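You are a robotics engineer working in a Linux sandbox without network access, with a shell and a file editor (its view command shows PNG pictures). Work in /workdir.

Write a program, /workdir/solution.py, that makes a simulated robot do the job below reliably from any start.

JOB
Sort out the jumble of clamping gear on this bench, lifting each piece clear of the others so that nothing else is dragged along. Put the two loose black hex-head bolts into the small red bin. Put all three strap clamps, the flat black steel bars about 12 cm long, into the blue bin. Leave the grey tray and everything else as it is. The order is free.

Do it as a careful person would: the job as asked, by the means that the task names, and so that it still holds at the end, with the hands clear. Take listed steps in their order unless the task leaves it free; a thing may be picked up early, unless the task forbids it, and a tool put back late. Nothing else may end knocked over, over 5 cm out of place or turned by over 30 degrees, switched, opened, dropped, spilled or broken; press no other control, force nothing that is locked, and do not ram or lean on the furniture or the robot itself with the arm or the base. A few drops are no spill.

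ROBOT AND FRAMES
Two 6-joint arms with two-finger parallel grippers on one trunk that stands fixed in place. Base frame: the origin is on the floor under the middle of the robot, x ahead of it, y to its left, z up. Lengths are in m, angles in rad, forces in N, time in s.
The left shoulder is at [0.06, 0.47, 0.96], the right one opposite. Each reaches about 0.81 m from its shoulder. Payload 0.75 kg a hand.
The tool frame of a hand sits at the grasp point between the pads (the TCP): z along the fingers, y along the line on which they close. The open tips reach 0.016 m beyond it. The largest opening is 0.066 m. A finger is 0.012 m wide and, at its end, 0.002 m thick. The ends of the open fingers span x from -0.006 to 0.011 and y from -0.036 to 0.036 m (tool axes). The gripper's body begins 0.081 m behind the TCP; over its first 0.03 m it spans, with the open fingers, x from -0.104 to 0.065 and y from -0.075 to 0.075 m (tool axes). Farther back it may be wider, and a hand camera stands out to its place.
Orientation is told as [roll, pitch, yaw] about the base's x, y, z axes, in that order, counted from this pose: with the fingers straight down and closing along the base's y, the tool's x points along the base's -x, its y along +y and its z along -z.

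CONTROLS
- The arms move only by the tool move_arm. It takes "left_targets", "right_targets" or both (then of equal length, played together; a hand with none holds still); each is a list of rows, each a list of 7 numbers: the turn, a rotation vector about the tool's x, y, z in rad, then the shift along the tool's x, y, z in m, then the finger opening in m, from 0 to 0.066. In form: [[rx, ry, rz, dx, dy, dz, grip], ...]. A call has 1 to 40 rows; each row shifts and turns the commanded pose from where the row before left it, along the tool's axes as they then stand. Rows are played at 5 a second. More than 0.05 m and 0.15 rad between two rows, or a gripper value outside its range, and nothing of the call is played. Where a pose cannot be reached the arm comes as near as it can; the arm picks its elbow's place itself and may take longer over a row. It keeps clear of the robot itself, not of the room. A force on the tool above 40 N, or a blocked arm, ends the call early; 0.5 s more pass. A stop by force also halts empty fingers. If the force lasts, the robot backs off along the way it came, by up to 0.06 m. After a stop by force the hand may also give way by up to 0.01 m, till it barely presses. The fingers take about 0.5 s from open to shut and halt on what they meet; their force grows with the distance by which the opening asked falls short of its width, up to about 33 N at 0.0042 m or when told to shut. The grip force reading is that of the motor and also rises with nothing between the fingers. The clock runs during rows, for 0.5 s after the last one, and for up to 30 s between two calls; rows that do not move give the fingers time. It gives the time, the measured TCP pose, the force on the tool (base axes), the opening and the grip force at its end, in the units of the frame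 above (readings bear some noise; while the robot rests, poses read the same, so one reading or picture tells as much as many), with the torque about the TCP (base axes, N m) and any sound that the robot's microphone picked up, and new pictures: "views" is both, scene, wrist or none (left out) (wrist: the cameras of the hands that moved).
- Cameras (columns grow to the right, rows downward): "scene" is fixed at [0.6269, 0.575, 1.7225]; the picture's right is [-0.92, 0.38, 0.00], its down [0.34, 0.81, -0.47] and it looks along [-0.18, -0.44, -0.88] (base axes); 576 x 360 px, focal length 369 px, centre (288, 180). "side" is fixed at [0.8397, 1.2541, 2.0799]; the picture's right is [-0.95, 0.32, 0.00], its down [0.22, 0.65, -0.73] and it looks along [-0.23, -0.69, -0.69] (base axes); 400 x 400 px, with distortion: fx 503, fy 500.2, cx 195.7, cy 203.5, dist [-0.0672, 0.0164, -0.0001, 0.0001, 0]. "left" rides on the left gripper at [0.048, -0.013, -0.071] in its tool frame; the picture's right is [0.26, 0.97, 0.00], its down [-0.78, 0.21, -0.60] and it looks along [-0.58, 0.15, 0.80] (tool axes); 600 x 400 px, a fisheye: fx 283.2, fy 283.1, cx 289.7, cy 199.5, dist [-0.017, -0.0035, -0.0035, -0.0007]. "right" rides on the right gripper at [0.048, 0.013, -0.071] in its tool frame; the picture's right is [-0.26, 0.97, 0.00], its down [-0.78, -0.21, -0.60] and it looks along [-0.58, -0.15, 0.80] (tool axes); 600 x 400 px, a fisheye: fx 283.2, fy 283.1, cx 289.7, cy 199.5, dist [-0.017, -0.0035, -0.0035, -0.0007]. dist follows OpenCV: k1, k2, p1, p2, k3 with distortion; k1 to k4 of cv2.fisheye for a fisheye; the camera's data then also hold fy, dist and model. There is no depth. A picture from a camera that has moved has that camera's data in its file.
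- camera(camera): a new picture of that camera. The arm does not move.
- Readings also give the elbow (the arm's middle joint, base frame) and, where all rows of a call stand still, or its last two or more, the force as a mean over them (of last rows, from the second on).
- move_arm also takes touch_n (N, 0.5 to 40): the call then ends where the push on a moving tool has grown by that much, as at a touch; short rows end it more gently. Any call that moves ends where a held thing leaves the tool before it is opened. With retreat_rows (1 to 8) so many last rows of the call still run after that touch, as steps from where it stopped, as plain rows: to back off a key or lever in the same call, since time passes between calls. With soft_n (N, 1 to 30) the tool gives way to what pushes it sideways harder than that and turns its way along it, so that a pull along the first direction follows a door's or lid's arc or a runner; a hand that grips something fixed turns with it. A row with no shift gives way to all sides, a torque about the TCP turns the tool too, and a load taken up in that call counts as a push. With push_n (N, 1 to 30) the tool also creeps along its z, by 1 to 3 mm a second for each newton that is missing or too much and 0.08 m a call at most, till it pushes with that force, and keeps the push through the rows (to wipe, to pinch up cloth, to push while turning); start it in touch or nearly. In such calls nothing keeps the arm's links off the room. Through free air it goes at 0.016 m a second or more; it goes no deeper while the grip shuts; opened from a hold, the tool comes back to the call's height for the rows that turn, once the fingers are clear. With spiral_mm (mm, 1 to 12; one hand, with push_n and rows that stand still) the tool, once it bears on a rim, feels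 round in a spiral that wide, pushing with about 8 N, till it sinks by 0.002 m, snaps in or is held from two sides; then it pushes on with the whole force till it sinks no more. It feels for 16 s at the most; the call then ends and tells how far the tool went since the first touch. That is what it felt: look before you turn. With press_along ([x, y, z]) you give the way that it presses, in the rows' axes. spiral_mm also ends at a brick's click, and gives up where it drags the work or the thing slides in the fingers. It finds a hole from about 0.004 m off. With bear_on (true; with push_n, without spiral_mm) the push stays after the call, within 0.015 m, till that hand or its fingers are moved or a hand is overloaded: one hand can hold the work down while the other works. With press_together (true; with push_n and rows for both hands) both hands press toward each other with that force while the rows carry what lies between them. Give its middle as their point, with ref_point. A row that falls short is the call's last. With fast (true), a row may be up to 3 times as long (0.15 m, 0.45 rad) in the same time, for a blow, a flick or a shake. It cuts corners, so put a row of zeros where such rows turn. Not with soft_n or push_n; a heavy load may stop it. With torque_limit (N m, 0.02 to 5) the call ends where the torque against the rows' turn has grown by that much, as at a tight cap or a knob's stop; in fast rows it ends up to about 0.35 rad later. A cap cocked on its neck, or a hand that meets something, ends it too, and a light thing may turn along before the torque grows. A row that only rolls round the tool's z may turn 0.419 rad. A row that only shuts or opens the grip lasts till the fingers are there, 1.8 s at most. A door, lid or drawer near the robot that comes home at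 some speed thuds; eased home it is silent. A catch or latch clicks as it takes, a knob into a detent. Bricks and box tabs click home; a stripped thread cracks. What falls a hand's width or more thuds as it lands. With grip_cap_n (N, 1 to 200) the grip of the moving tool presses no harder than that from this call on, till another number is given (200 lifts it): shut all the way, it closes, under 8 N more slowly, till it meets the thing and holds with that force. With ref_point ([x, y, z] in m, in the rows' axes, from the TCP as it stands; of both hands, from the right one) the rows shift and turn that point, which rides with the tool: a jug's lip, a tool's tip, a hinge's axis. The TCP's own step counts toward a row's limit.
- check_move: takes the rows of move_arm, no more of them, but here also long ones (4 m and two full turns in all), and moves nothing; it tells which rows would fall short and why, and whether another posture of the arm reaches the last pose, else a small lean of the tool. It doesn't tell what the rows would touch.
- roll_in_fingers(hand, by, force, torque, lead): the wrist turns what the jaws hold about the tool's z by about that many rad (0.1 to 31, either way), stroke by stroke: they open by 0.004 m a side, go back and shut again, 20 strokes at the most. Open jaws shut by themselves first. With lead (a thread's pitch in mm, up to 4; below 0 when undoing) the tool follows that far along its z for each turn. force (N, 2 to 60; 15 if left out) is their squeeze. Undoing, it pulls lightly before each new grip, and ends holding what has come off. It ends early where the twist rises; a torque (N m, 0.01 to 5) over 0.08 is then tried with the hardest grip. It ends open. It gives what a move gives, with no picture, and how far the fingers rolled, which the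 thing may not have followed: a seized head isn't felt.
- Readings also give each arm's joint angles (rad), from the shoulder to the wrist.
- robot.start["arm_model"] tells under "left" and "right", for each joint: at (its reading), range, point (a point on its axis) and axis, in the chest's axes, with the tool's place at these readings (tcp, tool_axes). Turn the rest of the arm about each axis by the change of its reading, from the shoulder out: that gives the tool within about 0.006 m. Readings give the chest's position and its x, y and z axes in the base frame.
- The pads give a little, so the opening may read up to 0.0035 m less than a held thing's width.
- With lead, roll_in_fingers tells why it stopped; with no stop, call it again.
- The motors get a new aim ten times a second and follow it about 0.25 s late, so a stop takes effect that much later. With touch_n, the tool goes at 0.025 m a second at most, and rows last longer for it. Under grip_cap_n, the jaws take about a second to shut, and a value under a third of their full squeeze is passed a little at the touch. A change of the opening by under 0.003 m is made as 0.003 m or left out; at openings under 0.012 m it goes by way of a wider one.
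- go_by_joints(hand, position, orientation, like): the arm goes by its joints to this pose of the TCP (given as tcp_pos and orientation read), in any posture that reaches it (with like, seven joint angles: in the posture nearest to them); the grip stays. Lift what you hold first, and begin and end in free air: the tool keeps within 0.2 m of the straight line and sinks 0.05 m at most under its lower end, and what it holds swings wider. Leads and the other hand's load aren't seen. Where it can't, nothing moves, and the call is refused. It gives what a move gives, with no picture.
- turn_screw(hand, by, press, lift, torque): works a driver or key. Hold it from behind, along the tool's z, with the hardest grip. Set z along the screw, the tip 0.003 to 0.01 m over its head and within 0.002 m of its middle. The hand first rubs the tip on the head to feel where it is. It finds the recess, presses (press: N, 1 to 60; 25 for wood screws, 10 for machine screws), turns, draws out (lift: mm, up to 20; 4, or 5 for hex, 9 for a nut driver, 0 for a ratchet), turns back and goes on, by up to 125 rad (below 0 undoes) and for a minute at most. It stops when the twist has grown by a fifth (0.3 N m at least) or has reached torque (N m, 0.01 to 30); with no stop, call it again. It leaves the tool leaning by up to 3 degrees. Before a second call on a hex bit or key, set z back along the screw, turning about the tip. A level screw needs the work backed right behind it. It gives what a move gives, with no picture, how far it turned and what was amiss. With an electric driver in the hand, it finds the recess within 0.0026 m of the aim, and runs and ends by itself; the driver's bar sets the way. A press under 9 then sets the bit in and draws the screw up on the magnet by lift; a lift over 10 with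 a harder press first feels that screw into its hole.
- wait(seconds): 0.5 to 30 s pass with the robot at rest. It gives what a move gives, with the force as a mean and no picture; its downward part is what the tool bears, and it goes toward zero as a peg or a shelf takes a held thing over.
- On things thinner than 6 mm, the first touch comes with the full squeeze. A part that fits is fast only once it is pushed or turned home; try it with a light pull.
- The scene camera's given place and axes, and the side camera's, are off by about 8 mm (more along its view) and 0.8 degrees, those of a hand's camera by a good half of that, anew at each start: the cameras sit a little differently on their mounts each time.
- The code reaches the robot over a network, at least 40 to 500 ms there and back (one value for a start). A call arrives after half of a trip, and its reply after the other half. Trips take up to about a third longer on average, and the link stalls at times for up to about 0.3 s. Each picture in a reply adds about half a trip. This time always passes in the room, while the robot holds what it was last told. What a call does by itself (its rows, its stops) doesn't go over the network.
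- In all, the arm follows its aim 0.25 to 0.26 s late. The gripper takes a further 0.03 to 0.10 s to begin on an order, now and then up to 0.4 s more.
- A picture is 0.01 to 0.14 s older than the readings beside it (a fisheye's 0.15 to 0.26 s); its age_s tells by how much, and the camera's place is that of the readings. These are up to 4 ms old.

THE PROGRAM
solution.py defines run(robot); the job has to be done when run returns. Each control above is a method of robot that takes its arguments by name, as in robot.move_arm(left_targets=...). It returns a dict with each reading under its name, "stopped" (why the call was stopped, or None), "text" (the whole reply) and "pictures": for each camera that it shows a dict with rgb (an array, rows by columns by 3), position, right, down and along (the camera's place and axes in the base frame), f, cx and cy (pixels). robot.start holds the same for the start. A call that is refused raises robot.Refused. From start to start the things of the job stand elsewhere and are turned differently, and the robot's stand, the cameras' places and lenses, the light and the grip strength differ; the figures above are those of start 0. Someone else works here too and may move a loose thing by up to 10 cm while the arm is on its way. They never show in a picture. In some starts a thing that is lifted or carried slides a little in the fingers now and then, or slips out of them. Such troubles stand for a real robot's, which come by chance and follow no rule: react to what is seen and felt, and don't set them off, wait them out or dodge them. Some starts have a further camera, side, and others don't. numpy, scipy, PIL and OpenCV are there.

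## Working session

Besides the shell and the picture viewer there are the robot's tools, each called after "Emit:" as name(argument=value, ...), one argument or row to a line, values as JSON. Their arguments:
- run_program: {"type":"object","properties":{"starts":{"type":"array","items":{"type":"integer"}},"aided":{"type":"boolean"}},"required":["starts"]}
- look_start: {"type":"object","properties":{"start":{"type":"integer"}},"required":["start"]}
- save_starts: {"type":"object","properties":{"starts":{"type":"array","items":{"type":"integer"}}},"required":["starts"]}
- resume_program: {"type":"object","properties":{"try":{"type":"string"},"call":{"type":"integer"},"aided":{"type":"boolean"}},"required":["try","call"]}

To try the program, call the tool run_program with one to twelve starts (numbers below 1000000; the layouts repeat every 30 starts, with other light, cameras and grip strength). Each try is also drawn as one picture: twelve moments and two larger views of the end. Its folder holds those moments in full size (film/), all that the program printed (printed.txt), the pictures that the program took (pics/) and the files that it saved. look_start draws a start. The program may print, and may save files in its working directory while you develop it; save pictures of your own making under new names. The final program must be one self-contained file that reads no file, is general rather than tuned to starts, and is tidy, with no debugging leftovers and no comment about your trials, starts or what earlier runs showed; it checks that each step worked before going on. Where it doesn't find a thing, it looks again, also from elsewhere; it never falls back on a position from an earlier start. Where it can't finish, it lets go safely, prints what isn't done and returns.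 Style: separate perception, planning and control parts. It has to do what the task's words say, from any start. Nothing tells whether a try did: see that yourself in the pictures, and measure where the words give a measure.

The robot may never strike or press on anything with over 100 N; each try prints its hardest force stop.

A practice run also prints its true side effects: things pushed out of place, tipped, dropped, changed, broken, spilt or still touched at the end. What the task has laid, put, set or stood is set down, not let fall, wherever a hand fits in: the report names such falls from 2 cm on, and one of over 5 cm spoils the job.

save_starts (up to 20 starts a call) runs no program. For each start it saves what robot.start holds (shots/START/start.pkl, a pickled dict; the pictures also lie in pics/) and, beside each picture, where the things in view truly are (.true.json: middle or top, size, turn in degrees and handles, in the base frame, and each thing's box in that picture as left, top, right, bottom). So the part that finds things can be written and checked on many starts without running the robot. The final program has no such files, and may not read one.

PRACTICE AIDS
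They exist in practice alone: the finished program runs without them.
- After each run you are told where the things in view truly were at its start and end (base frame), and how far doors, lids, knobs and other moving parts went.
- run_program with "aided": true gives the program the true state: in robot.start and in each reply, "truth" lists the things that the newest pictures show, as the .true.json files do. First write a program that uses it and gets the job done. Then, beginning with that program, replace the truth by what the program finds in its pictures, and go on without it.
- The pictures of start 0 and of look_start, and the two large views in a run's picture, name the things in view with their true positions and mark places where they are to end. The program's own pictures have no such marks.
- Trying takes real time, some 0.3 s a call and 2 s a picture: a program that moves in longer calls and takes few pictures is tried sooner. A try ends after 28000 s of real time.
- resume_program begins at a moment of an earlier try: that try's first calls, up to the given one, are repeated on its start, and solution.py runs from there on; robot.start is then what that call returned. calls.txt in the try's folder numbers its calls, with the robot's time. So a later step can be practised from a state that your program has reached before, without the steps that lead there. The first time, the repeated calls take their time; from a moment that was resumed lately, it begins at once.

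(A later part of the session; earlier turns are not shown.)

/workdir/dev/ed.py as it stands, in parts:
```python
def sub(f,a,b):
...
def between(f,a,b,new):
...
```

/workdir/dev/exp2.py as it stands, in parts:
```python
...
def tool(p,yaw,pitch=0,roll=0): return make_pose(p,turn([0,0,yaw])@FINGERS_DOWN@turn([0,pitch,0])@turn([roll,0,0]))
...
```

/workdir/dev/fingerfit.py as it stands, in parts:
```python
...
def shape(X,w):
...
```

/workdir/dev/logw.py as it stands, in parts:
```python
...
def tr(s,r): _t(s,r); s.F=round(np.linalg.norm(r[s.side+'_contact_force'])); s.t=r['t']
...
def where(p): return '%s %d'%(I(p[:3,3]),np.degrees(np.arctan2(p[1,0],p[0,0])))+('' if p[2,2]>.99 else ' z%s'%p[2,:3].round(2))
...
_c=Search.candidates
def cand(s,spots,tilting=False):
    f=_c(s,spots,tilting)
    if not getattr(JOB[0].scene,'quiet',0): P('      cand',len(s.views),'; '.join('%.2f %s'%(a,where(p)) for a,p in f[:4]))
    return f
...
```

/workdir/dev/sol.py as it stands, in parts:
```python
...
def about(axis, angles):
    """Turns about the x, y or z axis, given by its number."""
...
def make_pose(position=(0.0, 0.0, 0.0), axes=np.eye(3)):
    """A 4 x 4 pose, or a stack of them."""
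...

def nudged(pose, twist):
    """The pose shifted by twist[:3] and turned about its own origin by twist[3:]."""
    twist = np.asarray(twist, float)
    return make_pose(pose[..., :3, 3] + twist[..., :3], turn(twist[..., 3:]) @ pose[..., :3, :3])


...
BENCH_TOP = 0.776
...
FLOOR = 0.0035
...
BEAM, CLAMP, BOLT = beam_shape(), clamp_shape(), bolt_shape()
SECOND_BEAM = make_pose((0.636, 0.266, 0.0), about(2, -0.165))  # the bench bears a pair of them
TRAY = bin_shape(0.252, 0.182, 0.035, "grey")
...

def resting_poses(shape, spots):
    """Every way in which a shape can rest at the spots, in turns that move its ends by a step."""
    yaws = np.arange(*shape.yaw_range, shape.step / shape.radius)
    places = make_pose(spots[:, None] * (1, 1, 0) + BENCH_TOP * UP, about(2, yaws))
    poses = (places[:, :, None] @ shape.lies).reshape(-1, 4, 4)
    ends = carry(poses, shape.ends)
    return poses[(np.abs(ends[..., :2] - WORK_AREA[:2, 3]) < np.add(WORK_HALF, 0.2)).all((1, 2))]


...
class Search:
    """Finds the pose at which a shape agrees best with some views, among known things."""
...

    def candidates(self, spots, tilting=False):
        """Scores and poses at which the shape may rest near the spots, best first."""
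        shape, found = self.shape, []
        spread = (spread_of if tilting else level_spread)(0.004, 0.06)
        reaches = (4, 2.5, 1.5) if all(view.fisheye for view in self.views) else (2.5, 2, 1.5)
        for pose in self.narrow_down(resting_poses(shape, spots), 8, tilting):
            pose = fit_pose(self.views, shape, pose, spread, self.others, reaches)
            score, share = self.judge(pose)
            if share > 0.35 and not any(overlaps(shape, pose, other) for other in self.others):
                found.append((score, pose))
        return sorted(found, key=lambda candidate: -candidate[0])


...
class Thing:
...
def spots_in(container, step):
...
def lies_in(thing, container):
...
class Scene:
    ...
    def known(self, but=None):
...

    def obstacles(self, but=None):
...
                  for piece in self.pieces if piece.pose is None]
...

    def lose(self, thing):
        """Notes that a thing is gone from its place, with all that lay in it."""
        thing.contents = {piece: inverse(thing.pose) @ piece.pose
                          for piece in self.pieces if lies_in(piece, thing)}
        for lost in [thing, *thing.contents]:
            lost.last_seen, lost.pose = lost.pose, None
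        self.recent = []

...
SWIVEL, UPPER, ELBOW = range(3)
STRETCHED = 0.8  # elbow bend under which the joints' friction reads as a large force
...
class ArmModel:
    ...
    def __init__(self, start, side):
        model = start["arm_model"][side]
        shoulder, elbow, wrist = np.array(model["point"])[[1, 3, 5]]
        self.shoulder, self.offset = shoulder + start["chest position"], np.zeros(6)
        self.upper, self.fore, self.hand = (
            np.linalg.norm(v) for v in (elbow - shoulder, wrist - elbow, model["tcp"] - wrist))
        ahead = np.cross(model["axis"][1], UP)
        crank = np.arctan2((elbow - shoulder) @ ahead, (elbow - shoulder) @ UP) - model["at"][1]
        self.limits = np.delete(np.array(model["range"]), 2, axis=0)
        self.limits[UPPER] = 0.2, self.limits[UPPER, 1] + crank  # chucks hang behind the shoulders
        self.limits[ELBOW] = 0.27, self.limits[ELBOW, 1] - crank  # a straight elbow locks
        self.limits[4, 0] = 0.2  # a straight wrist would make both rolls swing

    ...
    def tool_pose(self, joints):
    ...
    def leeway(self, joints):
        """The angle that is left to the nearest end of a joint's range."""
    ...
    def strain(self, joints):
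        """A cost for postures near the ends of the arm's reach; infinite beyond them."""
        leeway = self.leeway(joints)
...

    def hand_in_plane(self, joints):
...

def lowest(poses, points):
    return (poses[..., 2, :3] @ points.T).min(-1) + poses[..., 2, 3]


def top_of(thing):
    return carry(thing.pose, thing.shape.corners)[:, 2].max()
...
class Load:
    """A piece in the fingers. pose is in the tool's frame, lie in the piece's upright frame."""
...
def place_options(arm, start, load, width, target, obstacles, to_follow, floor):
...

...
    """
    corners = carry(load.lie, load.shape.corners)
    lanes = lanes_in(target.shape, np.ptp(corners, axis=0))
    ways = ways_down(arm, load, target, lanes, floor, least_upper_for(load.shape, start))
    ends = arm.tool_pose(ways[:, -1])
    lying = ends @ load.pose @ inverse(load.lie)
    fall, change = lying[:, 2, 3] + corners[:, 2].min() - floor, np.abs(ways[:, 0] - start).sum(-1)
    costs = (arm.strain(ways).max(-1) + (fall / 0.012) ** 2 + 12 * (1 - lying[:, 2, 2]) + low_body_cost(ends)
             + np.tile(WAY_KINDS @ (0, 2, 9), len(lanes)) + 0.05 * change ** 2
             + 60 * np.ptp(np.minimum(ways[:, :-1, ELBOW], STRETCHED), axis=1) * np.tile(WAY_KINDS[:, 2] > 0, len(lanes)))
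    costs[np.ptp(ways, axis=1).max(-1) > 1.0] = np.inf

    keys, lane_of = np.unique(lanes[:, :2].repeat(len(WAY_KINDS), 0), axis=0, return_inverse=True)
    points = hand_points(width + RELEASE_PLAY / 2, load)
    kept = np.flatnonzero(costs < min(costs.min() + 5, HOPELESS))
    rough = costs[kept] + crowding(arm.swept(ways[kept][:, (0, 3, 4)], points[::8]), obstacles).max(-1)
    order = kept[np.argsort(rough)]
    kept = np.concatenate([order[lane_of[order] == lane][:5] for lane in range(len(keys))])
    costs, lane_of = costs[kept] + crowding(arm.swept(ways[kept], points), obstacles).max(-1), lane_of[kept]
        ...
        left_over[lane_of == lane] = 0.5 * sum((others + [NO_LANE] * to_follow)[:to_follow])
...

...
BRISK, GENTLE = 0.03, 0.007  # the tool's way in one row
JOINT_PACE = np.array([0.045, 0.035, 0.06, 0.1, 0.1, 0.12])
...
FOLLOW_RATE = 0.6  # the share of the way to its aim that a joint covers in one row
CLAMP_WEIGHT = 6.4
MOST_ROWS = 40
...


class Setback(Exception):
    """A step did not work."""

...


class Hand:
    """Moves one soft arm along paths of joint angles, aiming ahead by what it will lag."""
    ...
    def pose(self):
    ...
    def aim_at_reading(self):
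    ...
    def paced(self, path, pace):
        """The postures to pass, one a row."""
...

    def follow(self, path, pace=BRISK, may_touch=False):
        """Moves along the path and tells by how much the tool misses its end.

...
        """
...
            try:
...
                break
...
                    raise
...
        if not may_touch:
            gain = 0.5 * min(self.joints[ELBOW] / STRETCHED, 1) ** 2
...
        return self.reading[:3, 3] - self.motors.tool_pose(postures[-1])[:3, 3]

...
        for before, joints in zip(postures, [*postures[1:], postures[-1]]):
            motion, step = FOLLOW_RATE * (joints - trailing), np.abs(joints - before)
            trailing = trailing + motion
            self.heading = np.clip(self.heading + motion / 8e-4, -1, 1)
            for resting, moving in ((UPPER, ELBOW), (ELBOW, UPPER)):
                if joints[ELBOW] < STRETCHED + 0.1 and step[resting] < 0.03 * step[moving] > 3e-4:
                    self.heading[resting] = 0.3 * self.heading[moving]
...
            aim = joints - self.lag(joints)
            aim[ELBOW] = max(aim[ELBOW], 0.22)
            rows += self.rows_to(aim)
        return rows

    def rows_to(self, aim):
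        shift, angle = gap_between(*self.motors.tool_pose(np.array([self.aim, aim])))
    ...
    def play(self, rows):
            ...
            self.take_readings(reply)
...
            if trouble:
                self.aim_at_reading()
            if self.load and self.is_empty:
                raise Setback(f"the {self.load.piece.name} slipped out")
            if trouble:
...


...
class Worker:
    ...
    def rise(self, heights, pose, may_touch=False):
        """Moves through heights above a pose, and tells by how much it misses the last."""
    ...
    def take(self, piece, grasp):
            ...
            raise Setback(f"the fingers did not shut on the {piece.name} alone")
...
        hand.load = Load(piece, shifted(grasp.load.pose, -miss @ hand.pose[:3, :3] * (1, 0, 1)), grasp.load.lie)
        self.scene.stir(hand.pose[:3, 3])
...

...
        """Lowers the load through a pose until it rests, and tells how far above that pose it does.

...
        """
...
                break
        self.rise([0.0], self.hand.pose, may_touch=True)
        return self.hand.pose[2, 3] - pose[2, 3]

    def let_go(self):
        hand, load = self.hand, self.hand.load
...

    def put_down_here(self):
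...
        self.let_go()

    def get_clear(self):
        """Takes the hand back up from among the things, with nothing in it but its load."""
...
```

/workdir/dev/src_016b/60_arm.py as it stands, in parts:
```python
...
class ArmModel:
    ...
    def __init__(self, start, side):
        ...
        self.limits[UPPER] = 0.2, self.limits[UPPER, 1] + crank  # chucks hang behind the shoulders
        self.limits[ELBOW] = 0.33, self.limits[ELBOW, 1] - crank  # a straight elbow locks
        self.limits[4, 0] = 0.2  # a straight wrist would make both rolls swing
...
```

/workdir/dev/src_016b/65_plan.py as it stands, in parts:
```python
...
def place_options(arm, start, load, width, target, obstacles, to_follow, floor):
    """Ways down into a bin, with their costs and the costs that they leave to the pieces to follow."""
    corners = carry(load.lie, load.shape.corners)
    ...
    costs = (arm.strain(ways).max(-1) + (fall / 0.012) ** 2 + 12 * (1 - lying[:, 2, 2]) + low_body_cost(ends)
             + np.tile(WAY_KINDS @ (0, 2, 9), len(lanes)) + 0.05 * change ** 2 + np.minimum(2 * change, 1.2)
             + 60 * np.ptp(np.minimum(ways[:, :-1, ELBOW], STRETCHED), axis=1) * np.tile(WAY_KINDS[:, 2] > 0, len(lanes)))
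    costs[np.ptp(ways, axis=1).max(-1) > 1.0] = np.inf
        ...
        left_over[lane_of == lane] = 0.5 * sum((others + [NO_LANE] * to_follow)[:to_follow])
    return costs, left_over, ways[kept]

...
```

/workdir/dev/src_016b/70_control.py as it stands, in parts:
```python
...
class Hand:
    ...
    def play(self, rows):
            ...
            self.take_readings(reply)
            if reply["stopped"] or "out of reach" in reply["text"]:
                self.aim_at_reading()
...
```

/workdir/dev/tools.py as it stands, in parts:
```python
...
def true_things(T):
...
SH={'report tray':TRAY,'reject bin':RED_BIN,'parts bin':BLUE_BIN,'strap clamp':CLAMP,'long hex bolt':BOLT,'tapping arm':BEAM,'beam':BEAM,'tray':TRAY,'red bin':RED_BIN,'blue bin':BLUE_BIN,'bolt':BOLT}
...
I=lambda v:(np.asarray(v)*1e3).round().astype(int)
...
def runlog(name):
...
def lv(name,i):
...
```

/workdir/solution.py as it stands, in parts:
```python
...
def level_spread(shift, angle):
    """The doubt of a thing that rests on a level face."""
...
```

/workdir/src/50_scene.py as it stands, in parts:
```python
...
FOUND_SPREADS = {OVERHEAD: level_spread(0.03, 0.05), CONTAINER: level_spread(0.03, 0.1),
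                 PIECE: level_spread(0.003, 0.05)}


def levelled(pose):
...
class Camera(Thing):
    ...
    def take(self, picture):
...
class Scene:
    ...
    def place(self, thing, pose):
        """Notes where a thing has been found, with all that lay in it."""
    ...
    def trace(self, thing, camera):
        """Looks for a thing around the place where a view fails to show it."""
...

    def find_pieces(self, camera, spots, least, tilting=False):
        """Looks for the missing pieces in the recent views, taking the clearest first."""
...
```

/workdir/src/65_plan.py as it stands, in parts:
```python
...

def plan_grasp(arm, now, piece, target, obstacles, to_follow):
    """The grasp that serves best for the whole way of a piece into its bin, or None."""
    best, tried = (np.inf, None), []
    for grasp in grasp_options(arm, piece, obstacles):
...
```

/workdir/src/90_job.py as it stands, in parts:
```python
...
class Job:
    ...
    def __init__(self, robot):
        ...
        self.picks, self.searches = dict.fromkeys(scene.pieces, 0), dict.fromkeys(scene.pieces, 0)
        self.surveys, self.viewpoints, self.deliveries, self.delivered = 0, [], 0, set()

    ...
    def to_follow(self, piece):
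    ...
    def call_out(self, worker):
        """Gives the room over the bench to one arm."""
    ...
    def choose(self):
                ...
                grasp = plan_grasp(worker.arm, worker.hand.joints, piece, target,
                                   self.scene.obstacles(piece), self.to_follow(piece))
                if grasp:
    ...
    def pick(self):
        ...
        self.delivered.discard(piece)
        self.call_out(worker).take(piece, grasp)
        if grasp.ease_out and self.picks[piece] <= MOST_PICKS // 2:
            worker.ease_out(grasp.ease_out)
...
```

```bash
cd /workdir && export OMP_NUM_THREADS=1 && PYTHONPATH=dev python3 - <<'E'
from ed import *
f='src/65_plan.py'
sub(f,'0.05 * change ** 2 + np.minimum(2 * change, 1.2)\n','0.05 * change ** 2\n')
sub(f,'''    return costs, left_over, ways[kept]''','''    return costs, (left_over + 1.2) * np.minimum(change[kept] / 0.6, 1), ways[kept]''')
sub(f,'''    """Ways down into a bin, with their costs and the costs that they leave to the pieces to follow."""''','''    """Ways down into a bin, with their costs and those that they leave to the pieces to follow.

    The latter no longer count for a way at whose top the hand has arrived.
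    """''')
f='src/60_arm.py'
sub(f,'self.limits[ELBOW] = 0.33,','self.limits[ELBOW] = 0.27,')
sub(f,'''        leeway = self.leeway(joints)
        stretch = np.maximum(STRETCHED + 0.05 - joints[..., ELBOW], 0)
        return np.where(leeway > 0, np.maximum(1 - leeway / 0.2, 0) ** 2 + 3 * stretch ** 2, np.inf)
''','''        leeway = self.leeway(joints)
        stretch = np.maximum((STRETCHED + 0.05, 0.5) - joints[..., ELBOW, None], 0) ** 2 @ (3, 70)
        return np.where(leeway > 0, np.maximum(1 - leeway / 0.2, 0) ** 2 + stretch, np.inf)
''')
f='src/50_scene.py'
between(f,'    def obstacles(self','    def lose(self','''    def obstacles(self, but=None):
        """What is known, the second beam, and the pieces that were last seen in a bin."""
        unseen = [Thing(piece.name, piece.shape, piece.last_seen)
                  for piece in self.pieces if piece.pose is None]
        unseen = [t for t in unseen if lies_in(t, self.blue_bin) or lies_in(t, self.red_bin)]
        if self.beam.pose is not None:
            unseen.append(Thing(self.beam.name, BEAM, self.beam.pose @ SECOND_BEAM))
        return self.known(but) + unseen

''')
f='src/80_worker.py'
sub(f,'''        hand.load = Load(piece, shifted''','''        piece.last_seen = None
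        hand.load = Load(piece, shifted''')
between(f,'    def feel_down','    def let_go','''    def feel_down(self, pose):
        """Lowers the load through a pose until it rests, and tells how far above that pose it does.

        The higher it is, the more the tool has to lag for that to count as resting.
        """
        load = self.hand.load
        clearance = lowest(pose @ load.pose, load.shape.corners) - BENCH_TOP - FLOOR
        for height in np.arange(0.003, -0.03 - clearance, -0.004):
            lag = self.rise([height], pose, may_touch=True)[2]
            if lag > 0.0045 + 0.2 * max(clearance + height - 0.003, 0):
                break
        self.rise([0.0], self.hand.pose, may_touch=True)
        return self.hand.pose[2, 3] - pose[2, 3]

''')
between(f,'    def put_down_here','    def get_clear','''    def put_down_here(self):
        self.way_out = [self.hand.joints]
        self.feel_down(self.hand.pose)
        self.let_go()

''')
f='src/70_control.py'
between(f,'    def follow(self','    def rows_to','''    def follow(self, path, pace=BRISK, may_touch=False):
        """Moves along the path and tells by how much the tool misses its end.

        Friction alone can stop a stretched arm by force; it then goes on from where it has got to.
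        """
        for resumptions_left in range(MOST_RESUMPTIONS, -1, -1):
            postures = self.paced(path, pace)
            try:
                self.play(self.rows_along(postures))
                break
            except ForceStop:
                if not resumptions_left or self.joints[ELBOW] > STRETCHED:
                    raise
                passed = np.linalg.norm((postures[:-1] - self.joints) / JOINT_PACE, axis=1).argmin()
                path = postures[passed + 1:]
        if not may_touch:
            gain = 0.5 * min(self.joints[ELBOW] / STRETCHED, 1) ** 2
            errors = np.clip(self.joints - postures[-1], -0.02, 0.02)
            self.bias = np.clip(self.bias + gain * errors, -0.05, 0.05)
        return self.reading[:3, 3] - self.motors.tool_pose(postures[-1])[:3, 3]

    def rows_along(self, postures):
        trailing, rows = self.joints, []
        for before, joints in zip(postures, [*postures[1:], postures[-1]]):
            motion, step = FOLLOW_RATE * (joints - trailing), np.abs(joints - before)
            trailing = trailing + motion
            self.heading = np.clip(self.heading + motion / 8e-4, -1, 1)
            for resting, moving in ((UPPER, ELBOW), (ELBOW, UPPER)):
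                if joints[ELBOW] < STRETCHED + 0.1 and step[resting] < 0.03 * step[moving] > 3e-4:
                    self.heading[resting] = 0.3 * self.heading[moving]
                    trailing[resting] = joints[resting]
            aim = joints - self.lag(joints)
            aim[ELBOW] = max(aim[ELBOW], 0.22)
            rows += self.rows_to(aim)
        return rows

''')
sub(f,'''class Hand:''','''class ForceStop(Setback):
    """A move was ended by the force on the tool."""


class Hand:''')
sub(f,'MOST_ROWS = 40\n','MOST_ROWS = 40\nMOST_RESUMPTIONS = 3\n')
between(f,'''            if reply["stopped"] or''',None,'''            trouble = reply["stopped"] or ("out of reach" in reply["text"] and "out of reach")
            if trouble:
                self.aim_at_reading()
            if self.load and self.is_empty:
                raise Setback(f"the {self.load.piece.name} slipped out")
            if trouble:
                raise (ForceStop if "force" in trouble else Setback)(trouble)
''')
E
dev/build.sh dev/sol.py; cd dev; python3 rp.py 016_start35 19 0 | head -3; python3 rp.py 016_start8 7 2 | head -4;  python3 rp.py 016_start8 15 1 | head -4; grep -n "last_seen" ../src/*.py | head
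```

```text
[-0.32  0.64  1.33 -0.22  1.59 -1.46] [-3  0 13] [388 -88 776] [588 277 776]
5.5+1.2 [610 287 809] [ 0.4 -0.9] [-0.26  0.64  1.37 -0.36  0.9  -2.17] [3.1, 0.0, 0.5, 0.0, 0.2, 0.0, 0.0, 0.0] route 3.7
15.6+1.2 [528 279 809] [ 0.4 -0.9] [-0.25  0.64  1.38 -0.4   0.9  -2.13] [2.9, 0.0, 6.1, 0.0, 0.0, 7.7, 0.0, 0.0] route 3.4
[-0.35  1.26  0.31 -0.16  0.88  0.14] [-5  1 27] [ 595 -183  776] [708 232 776]
6.2+1.1 [742 199 805] [-0.9  0.5] [-0.35  1.26  0.3  -0.14  0.91  0.14] [0.7, 0.0, 0.5, 0.0, 0.0, 0.0, 0.0, 0.0] route 1.2
6.3+1.2 [740 187 805] [-0.9  0.5] [-0.37  1.26  0.31 -0.12  0.89  0.12] [0.9, 0.0, 0.5, 0.0, 0.0, 0.0, 0.0, 0.0] route 1.5
6.7+1.3 [743 199 808] [-0.9  0.5] [-0.36  1.26  0.3  -0.13  0.91  0.13] [0.7, 0.0, 0.7, 0.0, 0.0, 0.0, 0.0, 0.0] route 1.2
[-0.38  1.22  0.36 -0.07  0.92  0.05] [12  1 17] [ 594 -183  776] [709 231 776]
6.8+1.0 [710 191 813] [-0.8  0.5] [-0.4   1.22  0.33 -0.04  0.94  0.03] [0.8, 0.0, 0.5, 0.0, 0.0, 0.0, 0.0, 0.0] route 1.3
6.7+1.1 [712 204 813] [-0.8  0.5] [-0.38  1.22  0.32 -0.05  0.96  0.05] [0.6, 0.0, 0.5, 0.0, 0.0, 0.0, 0.0, 0.0] route 1.2
5.5+3.0 [673 198 805] [-0.9  0.5] [-0.41  1.22  0.3  -0.06  1.16  0.03] [0.2, 0.0, 0.5, 0.0, 0.0, 0.0, 0.0, 0.0] route 1.3
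../src/40_estimate.py:17:        self.last_seen, self.contents = None, {}
../src/50_scene.py:100:        unseen = [Thing(piece.name, piece.shape, piece.last_seen)
../src/50_scene.py:112:            lost.last_seen, lost.pose = lost.pose, None
../src/50_scene.py:117:        pose = facing(pose, thing.last_seen) if thing.contents else pose
../src/80_worker.py:73:        piece.last_seen = None
../src/80_worker.py:146:            hand.load.piece.last_seen, hand.load = hand.pose @ hand.load.pose, None
../src/90_job.py:74:            lead = self.scene.tray.pose if piece.last_seen is None else piece.last_seen
```

```bash
cd /workdir/dev && export OMP_NUM_THREADS=1 && cat > t18.py <<'E'
"""load tracking error in logged runs"""
from tools import *
for name in sys.argv[1:]:
    L,C=runlog(name); T0=true_things(C[0][2]['truth']); tr=next(t for t in T0 if t.shape is TRAY); out=[]
    for i,e in enumerate(L):
        if not e['load']:
            if out and out[-1]!='\n': out.append('\n')
            continue
        p=e['pose']@e['load'][1]; T=[t for t in true_things(C[e['call']][2]['truth']) if t.shape is SH[e['load'][0]]]
        g=dict(e['things'])['tray'][:3,3]-tr.pose[:3,3]
        d=min([p[:3,3]-g-t.pose[:3,3] for t in T],key=np.linalg.norm,default=np.ones(3))
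        out.append('%d %s e%s'%(i,I(e['load'][1][[0,2],3]),I(d) if np.linalg.norm(d)<.05 else '?'))
    print(name,'\n',*out)
E
python3 t18.py 016_start8 016_start17 016_start2
```

```text
016_start8 
 4 [-7 25] e[ 5 -1 -2] 5 [-7 25] e[10  0 -4] 6 [-4 25] e[ 3 -1 -1] 7 [-5 27] e[ 2 -1 -1] 8 [-5 27] e[ 3  3 -2] 9 [-5 27] e[ 1  2 -1] 
 13 [10 16] e[ 2  2 -2] 14 [12 17] e[ 4  2 -1] 15 [12 17] e[ 0  0 -3] 16 [12 17] e[ 0  0 -2] 17 [12 17] e[ 0  0 -2] 18 [12 17] e[ 0  0 -2] 19 [12 17] e[ 0  0 -3] 20 [11 17] e[ 1  0 -2] 21 [11 17] e[ 1  0 -2] 
 26 [ 0 14] e[-1  2  0] 27 [ 0 14] e[1 1 0] 28 [ 0 14] e[-1  1  2] 
 32 [ 7 13] e[-2  3 -4] 33 [ 7 13] e[-1  4 -5] 34 [ 7 14] e[ 0  5 -6] 
 38 [-7 10] e[-1  6 -4] 39 [-8 11] e[ 4  6 -6] 40 [-8 11] e[ 5  5 -4] 

016_start17 
 4 [ 1 14] e[1 1 0] 5 [-2 16] e[-1  0  1] 6 [-2 16] e[-1 -2  1] 
 10 [ 2 16] e[1 1 1] 11 [ 2 17] e[-1  0 -2] 12 [ 2 17] e[ 0 -3  0] 
 18 [ 0 16] e[1 0 1] 19 [-3 19] e[4 1 1] 20 [-3 19] e[-3 -2  0] 
 24 [ 7 11] e[ 0 -1 -1] 25 [ 7 11] e[-1  0 -1] 26 [ 7 11] e[-2  1 -1] 
 30 [ 7 13] e[-1 -1 -4] 31 [ 7 13] e[-3  1 -3] 32 [ 7 13] e[-3  1 -4] 

016_start2 
 4 [ 0 14] e[1 0 0] 5 [-1 15] e[-1  0 -1] 6 [-4 14] e[-4  1 -1] 
 10 [ 0 19] e[ 0  1 -1] 11 [-2 19] e[-3  3 -3] 12 [-2 20] e[-6  3 -3] 13 [-5 18] e[-6  3 -4] 14 [-5 18] e[-6  2 -3] 
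 22 [ 0 13] e[ 1 -1  1] 23 [ 0 13] e[ 1 -1  1] 24 [ 0 13] e[ 2 -1  0] 
 28 [-3  7] e[-1 -1 -2] 29 [-3  7] e[ 1 -2 -1] 30 [-3  7] e[0 0 0] 
 34 [ 8 11] e[-1  0 -2] 35 [ 8 10] e[ 0 -1 -1] 36 [ 8 10] e[ 0  0 -2] 
```

```bash
cd /workdir && export OMP_NUM_THREADS=1 && PYTHONPATH=dev python3 - <<'E'
from ed import *
low='''def lowest(poses, points):
    return (poses[..., 2, :3] @ points.T).min(-1) + poses[..., 2, 3]


'''
sub('src/65_plan.py',low,''); sub('src/10_geometry.py','def nudged(',low+'def nudged(')
f='src/35_search.py'
sub(f,'def resting_poses(shape, spots):','def resting_poses(shape, spots, slant):')
sub(f,'''    poses = (places[:, :, None] @ shape.lies).reshape(-1, 4, 4)
''','''    lies = make_pose(axes=about(1, slant)) @ shape.lies
    lies[:, 2, 3] += lowest(shape.lies, shape.corners) - lowest(lies, shape.corners)
    poses = (places[:, :, None] @ lies).reshape(-1, 4, 4)
''')
sub(f,'def candidates(self, spots, tilting=False):','def candidates(self, spots, tilting=False, slant=0.0):')
sub(f,'resting_poses(shape, spots), 8','resting_poses(shape, spots, slant), 8')
sub('dev/logw.py','''def cand(s,spots,tilting=False):
    f=_c(s,spots,tilting)''','''def cand(s,spots,*a):
    f=_c(s,spots,*a)''')
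E
dev/build.sh dev/sol.py; cd dev; cat > t19.py <<'E'
from tools import *
import time
name=sys.argv[1]; looks=list(map(int,sys.argv[2:])); V=[lv(name,i)[0] for i in looks]; T=lv(name,looks[-1])[1]; B=T[2]
S=Search(V[::-1],CLAMP,B.pose[:3,3],T)
for sl in (0,-.17,.17,-.35,.35,-.6,.6):
    t=time.time(); f=S.candidates(spots_in(B,BOLT.step),True,sl); print(sl,[(round(a,2),I(p[:3,3]),p[:3,0].round(2)) for a,p in f[:1]],'%.0fs'%(time.time()-t))
E
python3 t19.py 016_start35 21 22 23 24
```

```text
0 [(np.float64(0.34), array([606, 319, 792]), array([ 0.92, -0.39,  0.02]))] 2s
-0.17 [(np.float64(0.34), array([615, 323, 799]), array([-0.9 ,  0.37,  0.23]))] 2s
0.17 [(np.float64(0.54), array([605, 316, 811]), array([ 0.89, -0.36, -0.26]))] 2s
-0.35 [(np.float64(0.39), array([602, 315, 812]), array([-0.86,  0.35,  0.37]))] 2s
0.35 [(np.float64(0.56), array([604, 316, 812]), array([ 0.89, -0.37, -0.26]))] 2s
-0.6 [(np.float64(0.31), array([600, 309, 819]), array([-0.89,  0.16,  0.42]))] 2s
0.6 [(np.float64(0.29), array([603, 308, 818]), array([ 0.88, -0.17, -0.43]))] 2s
```

```bash
cd /workdir && export OMP_NUM_THREADS=1 && PYTHONPATH=dev python3 - <<'E'
from ed import *
f='src/50_scene.py'
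between(f,'    def find_pieces(',None,'''    def find_pieces(self, camera, spots, least, tilting):
        """Looks for the missing pieces in the recent views, taking the clearest first."""
        for slant in SLANTS if tilting else SLANTS[:1]:
            while missing := {piece.shape: piece for piece in self.pieces if piece.pose is None}:
                found = [(0, None, None)]
                for shape, piece in missing.items():
                    search = Search(self.recent[::-1], shape, spots.mean(0), self.known())
                    found += [(*entry, piece) for entry in search.candidates(spots, tilting, slant)]
                score, pose, piece = max(found, key=lambda entry: entry[0])
                if score < least:
                    break
                self.place(piece, pose)
                self.trace(piece, camera)
''')
sub(f,'''level_spread(0.003, 0.05)}
''','''level_spread(0.003, 0.05)}
SLANTS = (0.0, 0.2, -0.2, 0.45, -0.45)  # of a piece that has one end on something
''')
f='src/65_plan.py'
sub(f,'def plan_grasp(arm, now, piece, target, obstacles, to_follow):','def plan_grasp(arm, now, piece, target, obstacles, to_follow, failed):')
sub(f,'best, tried = (np.inf, None), []','best, tried = (np.inf, None), [grasp.pose for grasp in failed]')
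f='src/90_job.py'
sub(f,'''                                   self.scene.obstacles(piece), self.to_follow(piece))''','''                                   self.scene.obstacles(piece), self.to_follow(piece), self.failed[piece])''')
sub(f,'''        self.call_out(worker).take(piece, grasp)
''','''        self.failed[piece].append(grasp)
        self.call_out(worker).take(piece, grasp)
        self.failed[piece].clear()
''')
sub(f,'''        self.surveys, self.viewpoints''','''        self.failed = {piece: [] for piece in scene.pieces}
        self.surveys, self.viewpoints''')
E
dev/build.sh solution.py dev/logw.py; (nohup dev/f3.sh j $(seq 0 29) > /tmp/j_all 2>&1 &) ; sleep 5; echo ok
```

```text
ok
```

Emit:
run_program(
  starts=[8,48,5],
  aided=true,
)

```text
start 8: the program ran to its end; ended at 467 s after 193 calls; force stops 6, the hardest at 40 N; side effects: none; picture: runs/017_start8/film.png
truly, at the start (base frame, m): long hex bolt middle [0.475, -0.135, 0.791], turned -120.0 degrees; reject bin middle [0.46, -0.416, 0.806], turned 176.0 degrees; long hex bolt middle [0.538, -0.13, 0.791], turned -70.0 degrees; strap clamp middle [0.524, 0.047, 0.799], turned 180.0 degrees; parts bin middle [0.707, 0.224, 0.812], turned 80.0 degrees; strap clamp middle [0.475, -0.026, 0.799], turned -90.0 degrees; strap clamp middle [0.538, -0.026, 0.799], turned -90.0 degrees; first bench front tapping arm lower bar middle [0.393, -0.05, 1.335], turned to -0.0 degrees (shut 9.0, open -56.0); report tray middle [0.505, -0.06, 0.793], turned -90.0 degrees; empty tap holder middle [0.09, 0.098, 1.273], turned 180.0 degrees; first bench front tapping arm gas spring rod middle [0.554, -0.066, 1.283], turned to -0.0 degrees (shut -80.0, open 80.0); first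 bench front tapping arm elbow middle [0.609, -0.155, 1.24], turned to -0.0 degrees (shut -64.0, open 236.0); empty tap holder middle [0.495, 0.34, 0.813], turned 180.0 degrees; first bench front tapping arm chuck middle [0.09, 0.098, 1.31], turned to -0.0 degrees (shut 0.0, open 360.0); first bench front tapping arm gas spring middle [0.463, -0.021, 1.385], slid to -0.0 (shut -0.12, open 0.12); first bench front tapping arm upper bar middle [0.396, -0.051, 1.431], turned to -0.0 degrees (shut -61.0, open 14.0)
truly, at the end (base frame, m): long hex bolt middle [0.467, -0.433, 0.792], turned 177.0 degrees; reject bin middle [0.464, -0.414, 0.806], turned 175.0 degrees; long hex bolt middle [0.481, -0.393, 0.791], turned -14.0 degrees; strap clamp middle [0.694, 0.268, 0.799], turned -179.0 degrees; parts bin middle [0.707, 0.225, 0.812], turned 80.0 degrees; strap clamp middle [0.672, 0.224, 0.799], turned -9.0 degrees; strap clamp middle [0.575, -0.06, 0.799], turned -93.0 degrees; empty tap holder middle [0.495, 0.34, 0.813], turned 180.0 degrees; setting block middle [0.725, -0.39, 0.802], turned -132.0 degrees; shop rag middle [0.717, -0.259, 0.789], its own corners [[0.756, -0.19, 0.787], [0.67, -0.243, 0.777], [0.745, -0.331, 0.777], [0.661, -0.248, 0.777]], 40% lying open; first bench rear tapping arm housing middle [0.72, -0.62, 1.095], turned to 0.0 degrees (shut -110.0, open 110.0); first bench right drawer middle [0.55, -0.266, 0.602], slid to 0.0 (shut 0.0, open 0.38); report tray middle [0.506, -0.06, 0.793], turned -90.0 degrees; first bench front tapping arm elbow middle [0.609, -0.155, 1.24], turned to -0.0 degrees (shut -64.0, open 236.0); adjustable wrench middle [0.837, -0.227, 0.784], turned -140.0 degrees; first bench rear tapping arm power switch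 middle [0.817, -0.5, 1.19], turned to 0.0 degrees (shut 0.0, open 90.0)
truly, parts that move: first bench front tapping arm lower bar turns from 9 (shut) to -56 (open) degrees: -0 at the start, -0 to -0 on the way, -0 at the end; first bench front tapping arm gas spring rod turns from -80 (shut) to 80 (open) degrees: -0 at the start, -0 to -0 on the way, -0 at the end; first bench front tapping arm elbow turns from -64 (shut) to 236 (open) degrees: -0 at the start, -0 to -0 on the way, -0 at the end; first bench front tapping arm chuck turns from 0 (shut) to 360 (open) degrees: -0 at the start, -0 to -0 on the way, -0 at the end; first bench front tapping arm gas spring slides from -120 (shut) to 120 (open) mm: -0 at the start, -0 to -0 on the way, -0 at the end; first bench front tapping arm upper bar turns from -61 (shut) to 14 (open) degrees: -0 at the start, -0 to -0 on the way, -0 at the end; first bench rear tapping arm housing turns from -110 (shut) to 110 (open) degrees: 0 at the start, 0 to 0 on the way, 0 at the end; first bench left drawer slides from 0 (shut) to 380 (open) mm: 0 at the start, 0 to 0 on the way, 0 at the end
Setback: there is no way into the blue bin
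Setback: there is no way into the blue bin
Setback: there is no way into the blue bin
Setback: there is no way into the blue bin
Setback: there is no way into the blue bin
Setback: there is no way into the blue bin
Setback: there is no way into the tray
Setback: the strap clamp slipped out
Setback: the strap clamp is not where it was seen before
Not done: a strap clamp is not seen in the blue bin.

start 48: the program ran to its end; ended at 395 s after 151 calls; force stops 7, the hardest at 40 N; side effects: none; picture: runs/017_start48/film.png
truly, at the start (base frame, m): long hex bolt middle [0.475, -0.135, 0.791], turned -120.0 degrees; reject bin middle [0.506, -0.372, 0.806], turned 137.0 degrees; long hex bolt middle [0.538, -0.13, 0.791], turned -70.0 degrees; strap clamp middle [0.524, 0.047, 0.799], turned 180.0 degrees; parts bin middle [0.704, 0.229, 0.812], turned 138.0 degrees; strap clamp middle [0.475, -0.026, 0.799], turned -90.0 degrees; strap clamp middle [0.538, -0.026, 0.799], turned -90.0 degrees; empty tap holder middle [0.09, 0.099, 1.273], turned -180.0 degrees; first bench front tapping arm chuck middle [0.09, 0.099, 1.31], turned to -0.0 degrees (shut 0.0, open 360.0); report tray middle [0.505, -0.06, 0.793], turned -90.0 degrees; first bench front tapping arm lower bar middle [0.393, -0.05, 1.335], turned to -0.0 degrees (shut 9.0, open -56.0); first bench front tapping arm gas spring rod middle [0.554, -0.066, 1.283], turned to -0.0 degrees (shut -80.0, open 80.0); first bench front tapping arm elbow middle [0.609, -0.155, 1.24], turned to -0.0 degrees (shut -64.0, open 236.0); first bench front tapping arm gas spring middle [0.463, -0.021, 1.385], slid to -0.0 (shut -0.12, open 0.12); first bench front tapping arm upper bar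 middle [0.397, -0.051, 1.431], turned to -0.0 degrees (shut -61.0, open 14.0); empty tap holder middle [0.495, 0.34, 0.813], turned 180.0 degrees
truly, at the end (base frame, m): long hex bolt middle [0.537, -0.36, 0.792], turned -43.0 degrees; reject bin middle [0.506, -0.372, 0.806], turned 138.0 degrees; long hex bolt middle [0.497, -0.396, 0.792], turned -61.0 degrees; strap clamp middle [0.699, 0.206, 0.799], turned 138.0 degrees; parts bin middle [0.705, 0.228, 0.812], turned 139.0 degrees; strap clamp middle [0.674, 0.172, 0.83], turned -40.0 degrees; strap clamp middle [0.729, 0.238, 0.799], turned -41.0 degrees; empty tap holder middle [0.495, 0.34, 0.813], turned 180.0 degrees; setting block middle [0.725, -0.39, 0.802], turned -132.0 degrees; shop rag middle [0.717, -0.259, 0.789], its own corners [[0.756, -0.19, 0.787], [0.67, -0.242, 0.777], [0.745, -0.33, 0.777], [0.661, -0.247, 0.777]], 40% lying open; first bench rear tapping arm housing middle [0.72, -0.62, 1.095], turned to 0.0 degrees (shut -110.0, open 110.0); first bench right drawer middle [0.55, -0.266, 0.602], slid to 0.0 (shut 0.0, open 0.38); report tray middle [0.506, -0.06, 0.793], turned -90.0 degrees; first bench front tapping arm elbow middle [0.609, -0.155, 1.24], turned to -0.0 degrees (shut -64.0, open 236.0); first bench left drawer middle [0.55, 0.166, 0.602], slid to 0.0 (shut 0.0, open 0.38); adjustable wrench middle [0.837, -0.227, 0.784], turned -140.0 degrees
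truly, parts that move: first bench front tapping arm chuck turns from 0 (shut) to 360 (open) degrees: -0 at the start, -0 to -0 on the way, -0 at the end; first bench front tapping arm lower bar turns from 9 (shut) to -56 (open) degrees: -0 at the start, -0 to -0 on the way, -0 at the end; first bench front tapping arm gas spring rod turns from -80 (shut) to 80 (open) degrees: -0 at the start, -0 to -0 on the way, -0 at the end; first bench front tapping arm elbow turns from -64 (shut) to 236 (open) degrees: -0 at the start, -0 to -0 on the way, -0 at the end; first bench front tapping arm gas spring slides from -120 (shut) to 120 (open) mm: -0 at the start, -0 to -0 on the way, -0 at the end; first bench front tapping arm upper bar turns from -61 (shut) to 14 (open) degrees: -0 at the start, -0 to -0 on the way, -0 at the end; first bench right drawer slides from 0 (shut) to 380 (open) mm: 0 at the start, 0 to 0 on the way, 0 at the end; first bench rear tapping arm housing turns from -110 (shut) to 110 (open) degrees: 0 at the start, 0 to 0 on the way, 0 at the end

start 5: the program ran to its end; ended at 461 s after 141 calls; force stops 0; side effects: none; picture: runs/017_start5/film.png
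truly, at the start (base frame, m): long hex bolt middle [0.275, -0.035, 0.791], turned -120.0 degrees; reject bin middle [0.348, -0.196, 0.806], turned 114.0 degrees; long hex bolt middle [0.338, -0.03, 0.791], turned -70.0 degrees; strap clamp middle [0.324, 0.147, 0.799], turned 180.0 degrees; parts bin middle [0.598, 0.275, 0.812], turned -86.0 degrees; strap clamp middle [0.275, 0.074, 0.799], turned -90.0 degrees; strap clamp middle [0.338, 0.074, 0.799], turned -90.0 degrees; first bench rear tapping arm housing middle [0.52, -0.52, 1.095], turned to 0.0 degrees (shut -110.0, open 110.0); first bench front tapping arm housing middle [0.557, 0.195, 1.095], turned to 0.0 degrees (shut -110.0, open 110.0); first bench rear tapping arm gas spring rod middle [0.279, -0.655, 1.285], turned to -0.0 degrees (shut -80.0, open 80.0); first bench front tapping arm gas spring rod middle [0.354, 0.034, 1.283], turned to -0.0 degrees (shut -80.0, open 80.0); empty tap holder middle [0.295, 0.44, 0.813], turned 180.0 degrees; first bench front tapping arm power switch middle [0.633, 0.33, 1.19], turned to 0.0 degrees (shut 0.0, open 90.0); first bench rear tapping arm power switch middle [0.618, -0.399, 1.19], turned to 0.0 degrees (shut 0.0, open 90.0); report tray middle [0.305, 0.04, 0.793], turned -90.0 degrees; first bench front tapping arm lower bar middle [0.193, 0.05, 1.335], turned to -0.0 degrees (shut 9.0, open -56.0)
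truly, at the end (base frame, m): long hex bolt middle [0.334, -0.209, 0.791], turned 113.0 degrees; reject bin middle [0.349, -0.189, 0.806], turned 114.0 degrees; long hex bolt middle [0.37, -0.197, 0.792], turned -50.0 degrees; strap clamp middle [0.614, 0.281, 0.799], turned 114.0 degrees; parts bin middle [0.593, 0.275, 0.812], turned -85.0 degrees; strap clamp middle [0.546, 0.269, 0.799], turned -73.0 degrees; strap clamp middle [0.575, 0.275, 0.799], turned -66.0 degrees; setting block middle [0.525, -0.29, 0.802], turned -132.0 degrees; shop rag middle [0.517, -0.159, 0.789], its own corners [[0.556, -0.09, 0.787], [0.47, -0.142, 0.777], [0.545, -0.23, 0.777], [0.461, -0.147, 0.777]], 40% lying open; first bench rear tapping arm housing middle [0.52, -0.52, 1.095], turned to 0.0 degrees (shut -110.0, open 110.0); adjustable wrench middle [0.637, -0.127, 0.784], turned -140.0 degrees; first bench rear tapping arm power switch middle [0.618, -0.399, 1.19], turned to 0.0 degrees (shut 0.0, open 90.0); first bench front tapping arm power switch middle [0.633, 0.33, 1.19], turned to 0.0 degrees (shut 0.0, open 90.0); first bench front tapping arm elbow middle [0.409, -0.055, 1.24], turned to -0.0 degrees (shut -64.0, open 236.0); first bench front tapping arm housing middle [0.557, 0.195, 1.095], turned to 0.0 degrees (shut -110.0, open 110.0); shop rag middle [0.517, 0.049, 0.787], its own corners [[0.565, 0.082, 0.777], [0.485, 0.039, 0.777], [0.42, 0.01, 0.777], [0.592, 0.0, 0.777]], 49% lying open
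truly, parts that move: first bench rear tapping arm housing turns from -110 (shut) to 110 (open) degrees: 0 at the start, 0 to 0 on the way, 0 at the end; first bench front tapping arm housing turns from -110 (shut) to 110 (open) degrees: 0 at the start, 0 to 0 on the way, 0 at the end; first bench rear tapping arm gas spring rod turns from -80 (shut) to 80 (open) degrees: -0 at the start, -0 to -0 on the way, -0 at the end; first bench front tapping arm gas spring rod turns from -80 (shut) to 80 (open) degrees: -0 at the start, -0 to -0 on the way, -0 at the end; first bench front tapping arm power switch turns from 0 (shut) to 90 (open) degrees: 0 at the start, 0 to 0 on the way, 0 at the end; first bench rear tapping arm power switch turns from 0 (shut) to 90 (open) degrees: 0 at the start, 0 to 0 on the way, 0 at the end; first bench front tapping arm lower bar turns from 9 (shut) to -56 (open) degrees: -0 at the start, -0 to -0 on the way, -0 at the end; first bench front tapping arm elbow turns from -64 (shut) to 236 (open) degrees: -0 at the start, -0 to -0 on the way, -0 at the end
```

```bash
cd /workdir; cat /tmp/j_all; cut -c1-140 runs/017_start8/out.txt | sed -n '22,48p'; echo; grep -n 'SETB\|TAKE\|PLACE s\|LOSE' runs/017_start8/out.txt | cut -c1-110 | sed -n '4,40p'
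```

```text
0 beam 20,18 q3 0.47 bin 1 pc 5 lean 0.24 tilt 0.08  1>4 0>3 3 0>3 2>4 2>4  26s
1 beam 17,22 q3 0.48 bin -1 pc 5 lean 0.43 tilt 0.13  0>3 0>3 4 0>4 2>3 2>4  119s
2 beam 17,20 q3 0.49 bin -2 pc 3 lean 0.49 tilt 0.26  0>6 0>4 4 0>6 2>3 2>4  169s
3 beam 19,21 q3 0.68 bin 0 pc 7 lean 0.55 tilt 0.07  0>3 0>3 4 0>5 2>3 4>4  194s
4 beam 18,11 q3 0.48 bin 0 pc 2 lean 0.53 tilt 0.26  1>4 0>3 4 0>6 2>3 2>3  102s
5 beam 9,11 q3 1.15 bin -2 pc 4 lean 1.19 tilt 0.13  2>13 1>11 4 1>11 2>3 2>3  221s
6 beam 19,22 q3 0.49 bin 1 pc 2 lean 0.54 tilt 0.06  1>3 0>2 4 0>4 2>3 2>3  39s
7 beam 22,12 q3 0.63 bin 1 pc 5 lean 0.69 tilt 0.13  0>3 0>2 4 0>4 2>6 2>3  95s
8 beam 22,24 q3 0.30 bin -1 pc 3 lean 0.69 tilt 0.13  5>16 1>6 4 2>4 2>3 4>3  30s
9 beam 25,20 q3 0.47 bin 0 pc 4 lean 0.77 tilt 0.13  0>3 0>3 4 0>3 2>3 4>3  36s
10 beam 21,11 q3 0.53 bin 1 pc 4 lean 0.36 tilt 0.13  0>4 0>3 3 0>2 2>3 2>3  42s
11 beam 22,21 q3 0.50 bin 1 pc 7 lean 0.33 tilt 0.05  0>4 0>2 3 0>2 2>3 2>3  30s
12 beam 22,21 q3 0.65 bin 0 pc 4 lean 0.37 tilt 0.13  0>4 0>4 3 0>3 2>3 2>3  62s
13 beam 18,20 q3 0.61 bin 1 pc 5 lean 0.48 tilt 0.02  0>3 0>3 3 0>4 2>3 2>3  125s
14 beam 23,18 q3 0.51 bin 0 pc 8 lean 0.37 tilt 0.13  0>3 0>2 4 0>2 2>4 2>4  57s
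15 beam 18,16 q3 0.62 bin 0 pc 2 lean 0.61 tilt 0.13  0>4 0>3 3 0>6 2>4 4>3  111s
16 beam 23,20 q3 0.48 bin 0 pc 4 lean 0.23 tilt 0.13  0>3 0>3 4 0>3 2>3 2>4  36s
17 beam 8,24 q3 0.49 bin -3 pc 5 lean 0.48 tilt 0.13  0>8 0>8 4 0>7 2>3 4>3  129s
18 beam 19,15 q3 0.37 bin 0 pc 6 lean 0.57 tilt 0.13  3>11 1>3 5 2>5 2>3 2>4  69s
19 beam 14,19 q3 0.47 bin 1 pc 5 lean 0.22 tilt 0.13  0>7 0>7 4 0>4 2>3 2>4  73s
20 beam 22,18 q3 0.47 bin 0 pc 4 lean 0.44 tilt 0.13  0>4 0>3 4 0>3 2>3 2>4  43s
21 beam 29,26 q3 0.47 bin 1 pc 5 lean 0.41 tilt 0.20  0>3 0>2 3 0>2 2>3 4>2  36s
22 beam 19,13 q3 0.47 bin 1 pc 8 lean 0.59 tilt 0.13  0>3 0>3 3 0>4 2>5 2>2  89s
23 beam 18,20 q3 0.43 bin -1 pc 3 lean 0.61 tilt 0.24  1>7 0>5 4 1>4 2>3 2>3  59s
24 beam 21,20 q3 0.50 bin 0 pc 5 lean 0.38 tilt 0.13  0>4 0>3 4 0>3 2>3 2>3  30s
25 beam 17,19 q3 0.47 bin 1 pc 3 lean 0.49 tilt 0.13  2>5 1>4 4 1>2 2>3 2>4  39s
26 beam 21,21 q3 0.48 bin 1 pc 7 lean 0.35 tilt 0.13  0>4 0>3 4 0>2 2>3 2>3  32s
27 beam 20,11 q3 0.58 bin 0 pc 6 lean 0.28 tilt 0.10  1>5 0>3 3 0>4 2>3 2>3  49s
28 beam 17,17 q3 0.57 bin 0 pc 1 lean 0.49 tilt 0.26  0>5 0>5 3 0>6 2>3 2>4  79s
29 beam 16,17 q3 0.47 bin -1 pc 2 lean 0.78 tilt 0.13  1>8 1>7 4 0>6 2>3 2>4  72s
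TAKE s2 [540 -20 796] 91 cost 3.0 [44 21  0] lean [-0.51  0.24]
    l c6 t71 q [-709 1116  602] e [ 1 -2 -6 -8  3  6] mm [ 0 -1  4] F 16 w 0.0661
  look 2 c7 [543  -2 887] [  3   3   1   9 -35 -53] tray:0.79 s1:0.68 s2:0.67 b4:0.83 2.2s
    l c8 t74 q [-710 1147  641] e [ 1  3 -2 -9  4  3] mm [-1  0 -1] F 5 w 0.0441
  look 3 c9 [537  -3 856] [  3   3   1   6 -38 -51] tray:0.84 s2:0.69 1.8s
    l c10 t77 q [-709 1214  660] e [ 1 -1  1 -2 -1  5] mm [0 0 0] F 7 w 0.0441
LOSE s2
    l c12 t82 q [-722 1225  449] e [  0  11 -18   7   9  -5] mm [ 1  0 -2] F 26 w 0.0198
DELIVER blue bin
  look 4 c13 [533  -7 860] [  3   4   1   6 -36 -52] tray:0.71 s1:0.74 1.8s
      carry 14.3 to [745 224 805] 150
    l c14 t86 q [-498 1241  414] e [  3  15 -44   3  11 -17] mm [5 0 7] F 2 w 0.0198
  look 5 c15 [713  86 931] [  5   4   2  19 -53 -45]  2.2s
      carry 15.5 to [745 225 805] 150
    l c16 t94 q [-315 1268  331] e [  3  27  -9  -8 -10  -2] mm [  2   1 -14] F 30 w 0.0198
  look 6 c17 [728 238 881] [  5   6   2  25 -46 -49] blue:0.78 2.3s
      carry 15.3 to [741 200 805] 150
    l c18 t100 q [-366 1293  242] e [ -1  25 -32  -6   9   0] mm [ 1 -2 -5] F 10 w 0.0198
  look 7 c19 [721 208 895] [  4   6   2  24 -41 -47] blue:0.78 2.1s
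      carry None
SETBACK there is no way into the blue bin
DELIVER blue bin
  look 8 c20 [720 208 896] [  3   7   3  24 -40 -47] blue:0.85 2.8s
      carry None
SETBACK there is no way into the blue bin
DELIVER blue bin
  look 9 c21 [720 208 896] [  3   7   3  24 -41 -48] blue:0.88 2.8s

22:TAKE s2 [540 -20 796] 91 cost 3.0 [44 21  0] lean [-0.51  0.24]
28:LOSE s2
42:SETBACK there is no way into the blue bin
46:SETBACK there is no way into the blue bin
50:SETBACK there is no way into the blue bin
54:SETBACK there is no way into the blue bin
58:SETBACK there is no way into the blue bin
62:SETBACK there is no way into the blue bin
72:SETBACK there is no way into the tray
101:PLACE s2 [565 -38 796] 79
103:TAKE s1 [478 -20 796] 90 cost 2.2 [44 21  0] lean [-0.31  0.24]
106:LOSE s2
107:PLACE s2 [577 -35 797] 88
112:LOSE s1
129:PLACE s1 [681 233 796] 171
132:TAKE s0 [523  56 797] 0 cost 3.8 [32  7 17] lean [0.42 0.12]
138:LOSE s0
145:PLACE s0 [529  30 796] 0
147:TAKE s0 [529  30 796] 0 cost 1.2 [41 21  0] lean [0.31 0.24]
153:LOSE s0
155:SETBACK the strap clamp slipped out
164:PLACE s0 [526  30 797] 10
166:TAKE s0 [527  27 797] 10 cost 2.1 [44 21  0] lean [0.31 0.24]
170:LOSE s2
171:PLACE s2 [577 -52 796] 87
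175:LOSE s0
176:PLACE s0 [526  22 797] 2
178:SETBACK the strap clamp is not where it was seen before
180:TAKE s0 [527  22 797] 2 cost 1.2 [44 21  0] lean [0.41 0.24]
186:LOSE s0
204:PLACE s0 [689 273 796] 0
208:TAKE b3 [ 482 -120  790] -119 cost 2.4 [27 14  0] lean [ 0.14 -0.2 ]
214:LOSE b3
236:LOSE b3
239:TAKE b4 [ 539 -115  790] -69 cost 2.9 [25 14  0] lean [0.29 0.2 ]
245:LOSE b4
265:LOSE b4
```

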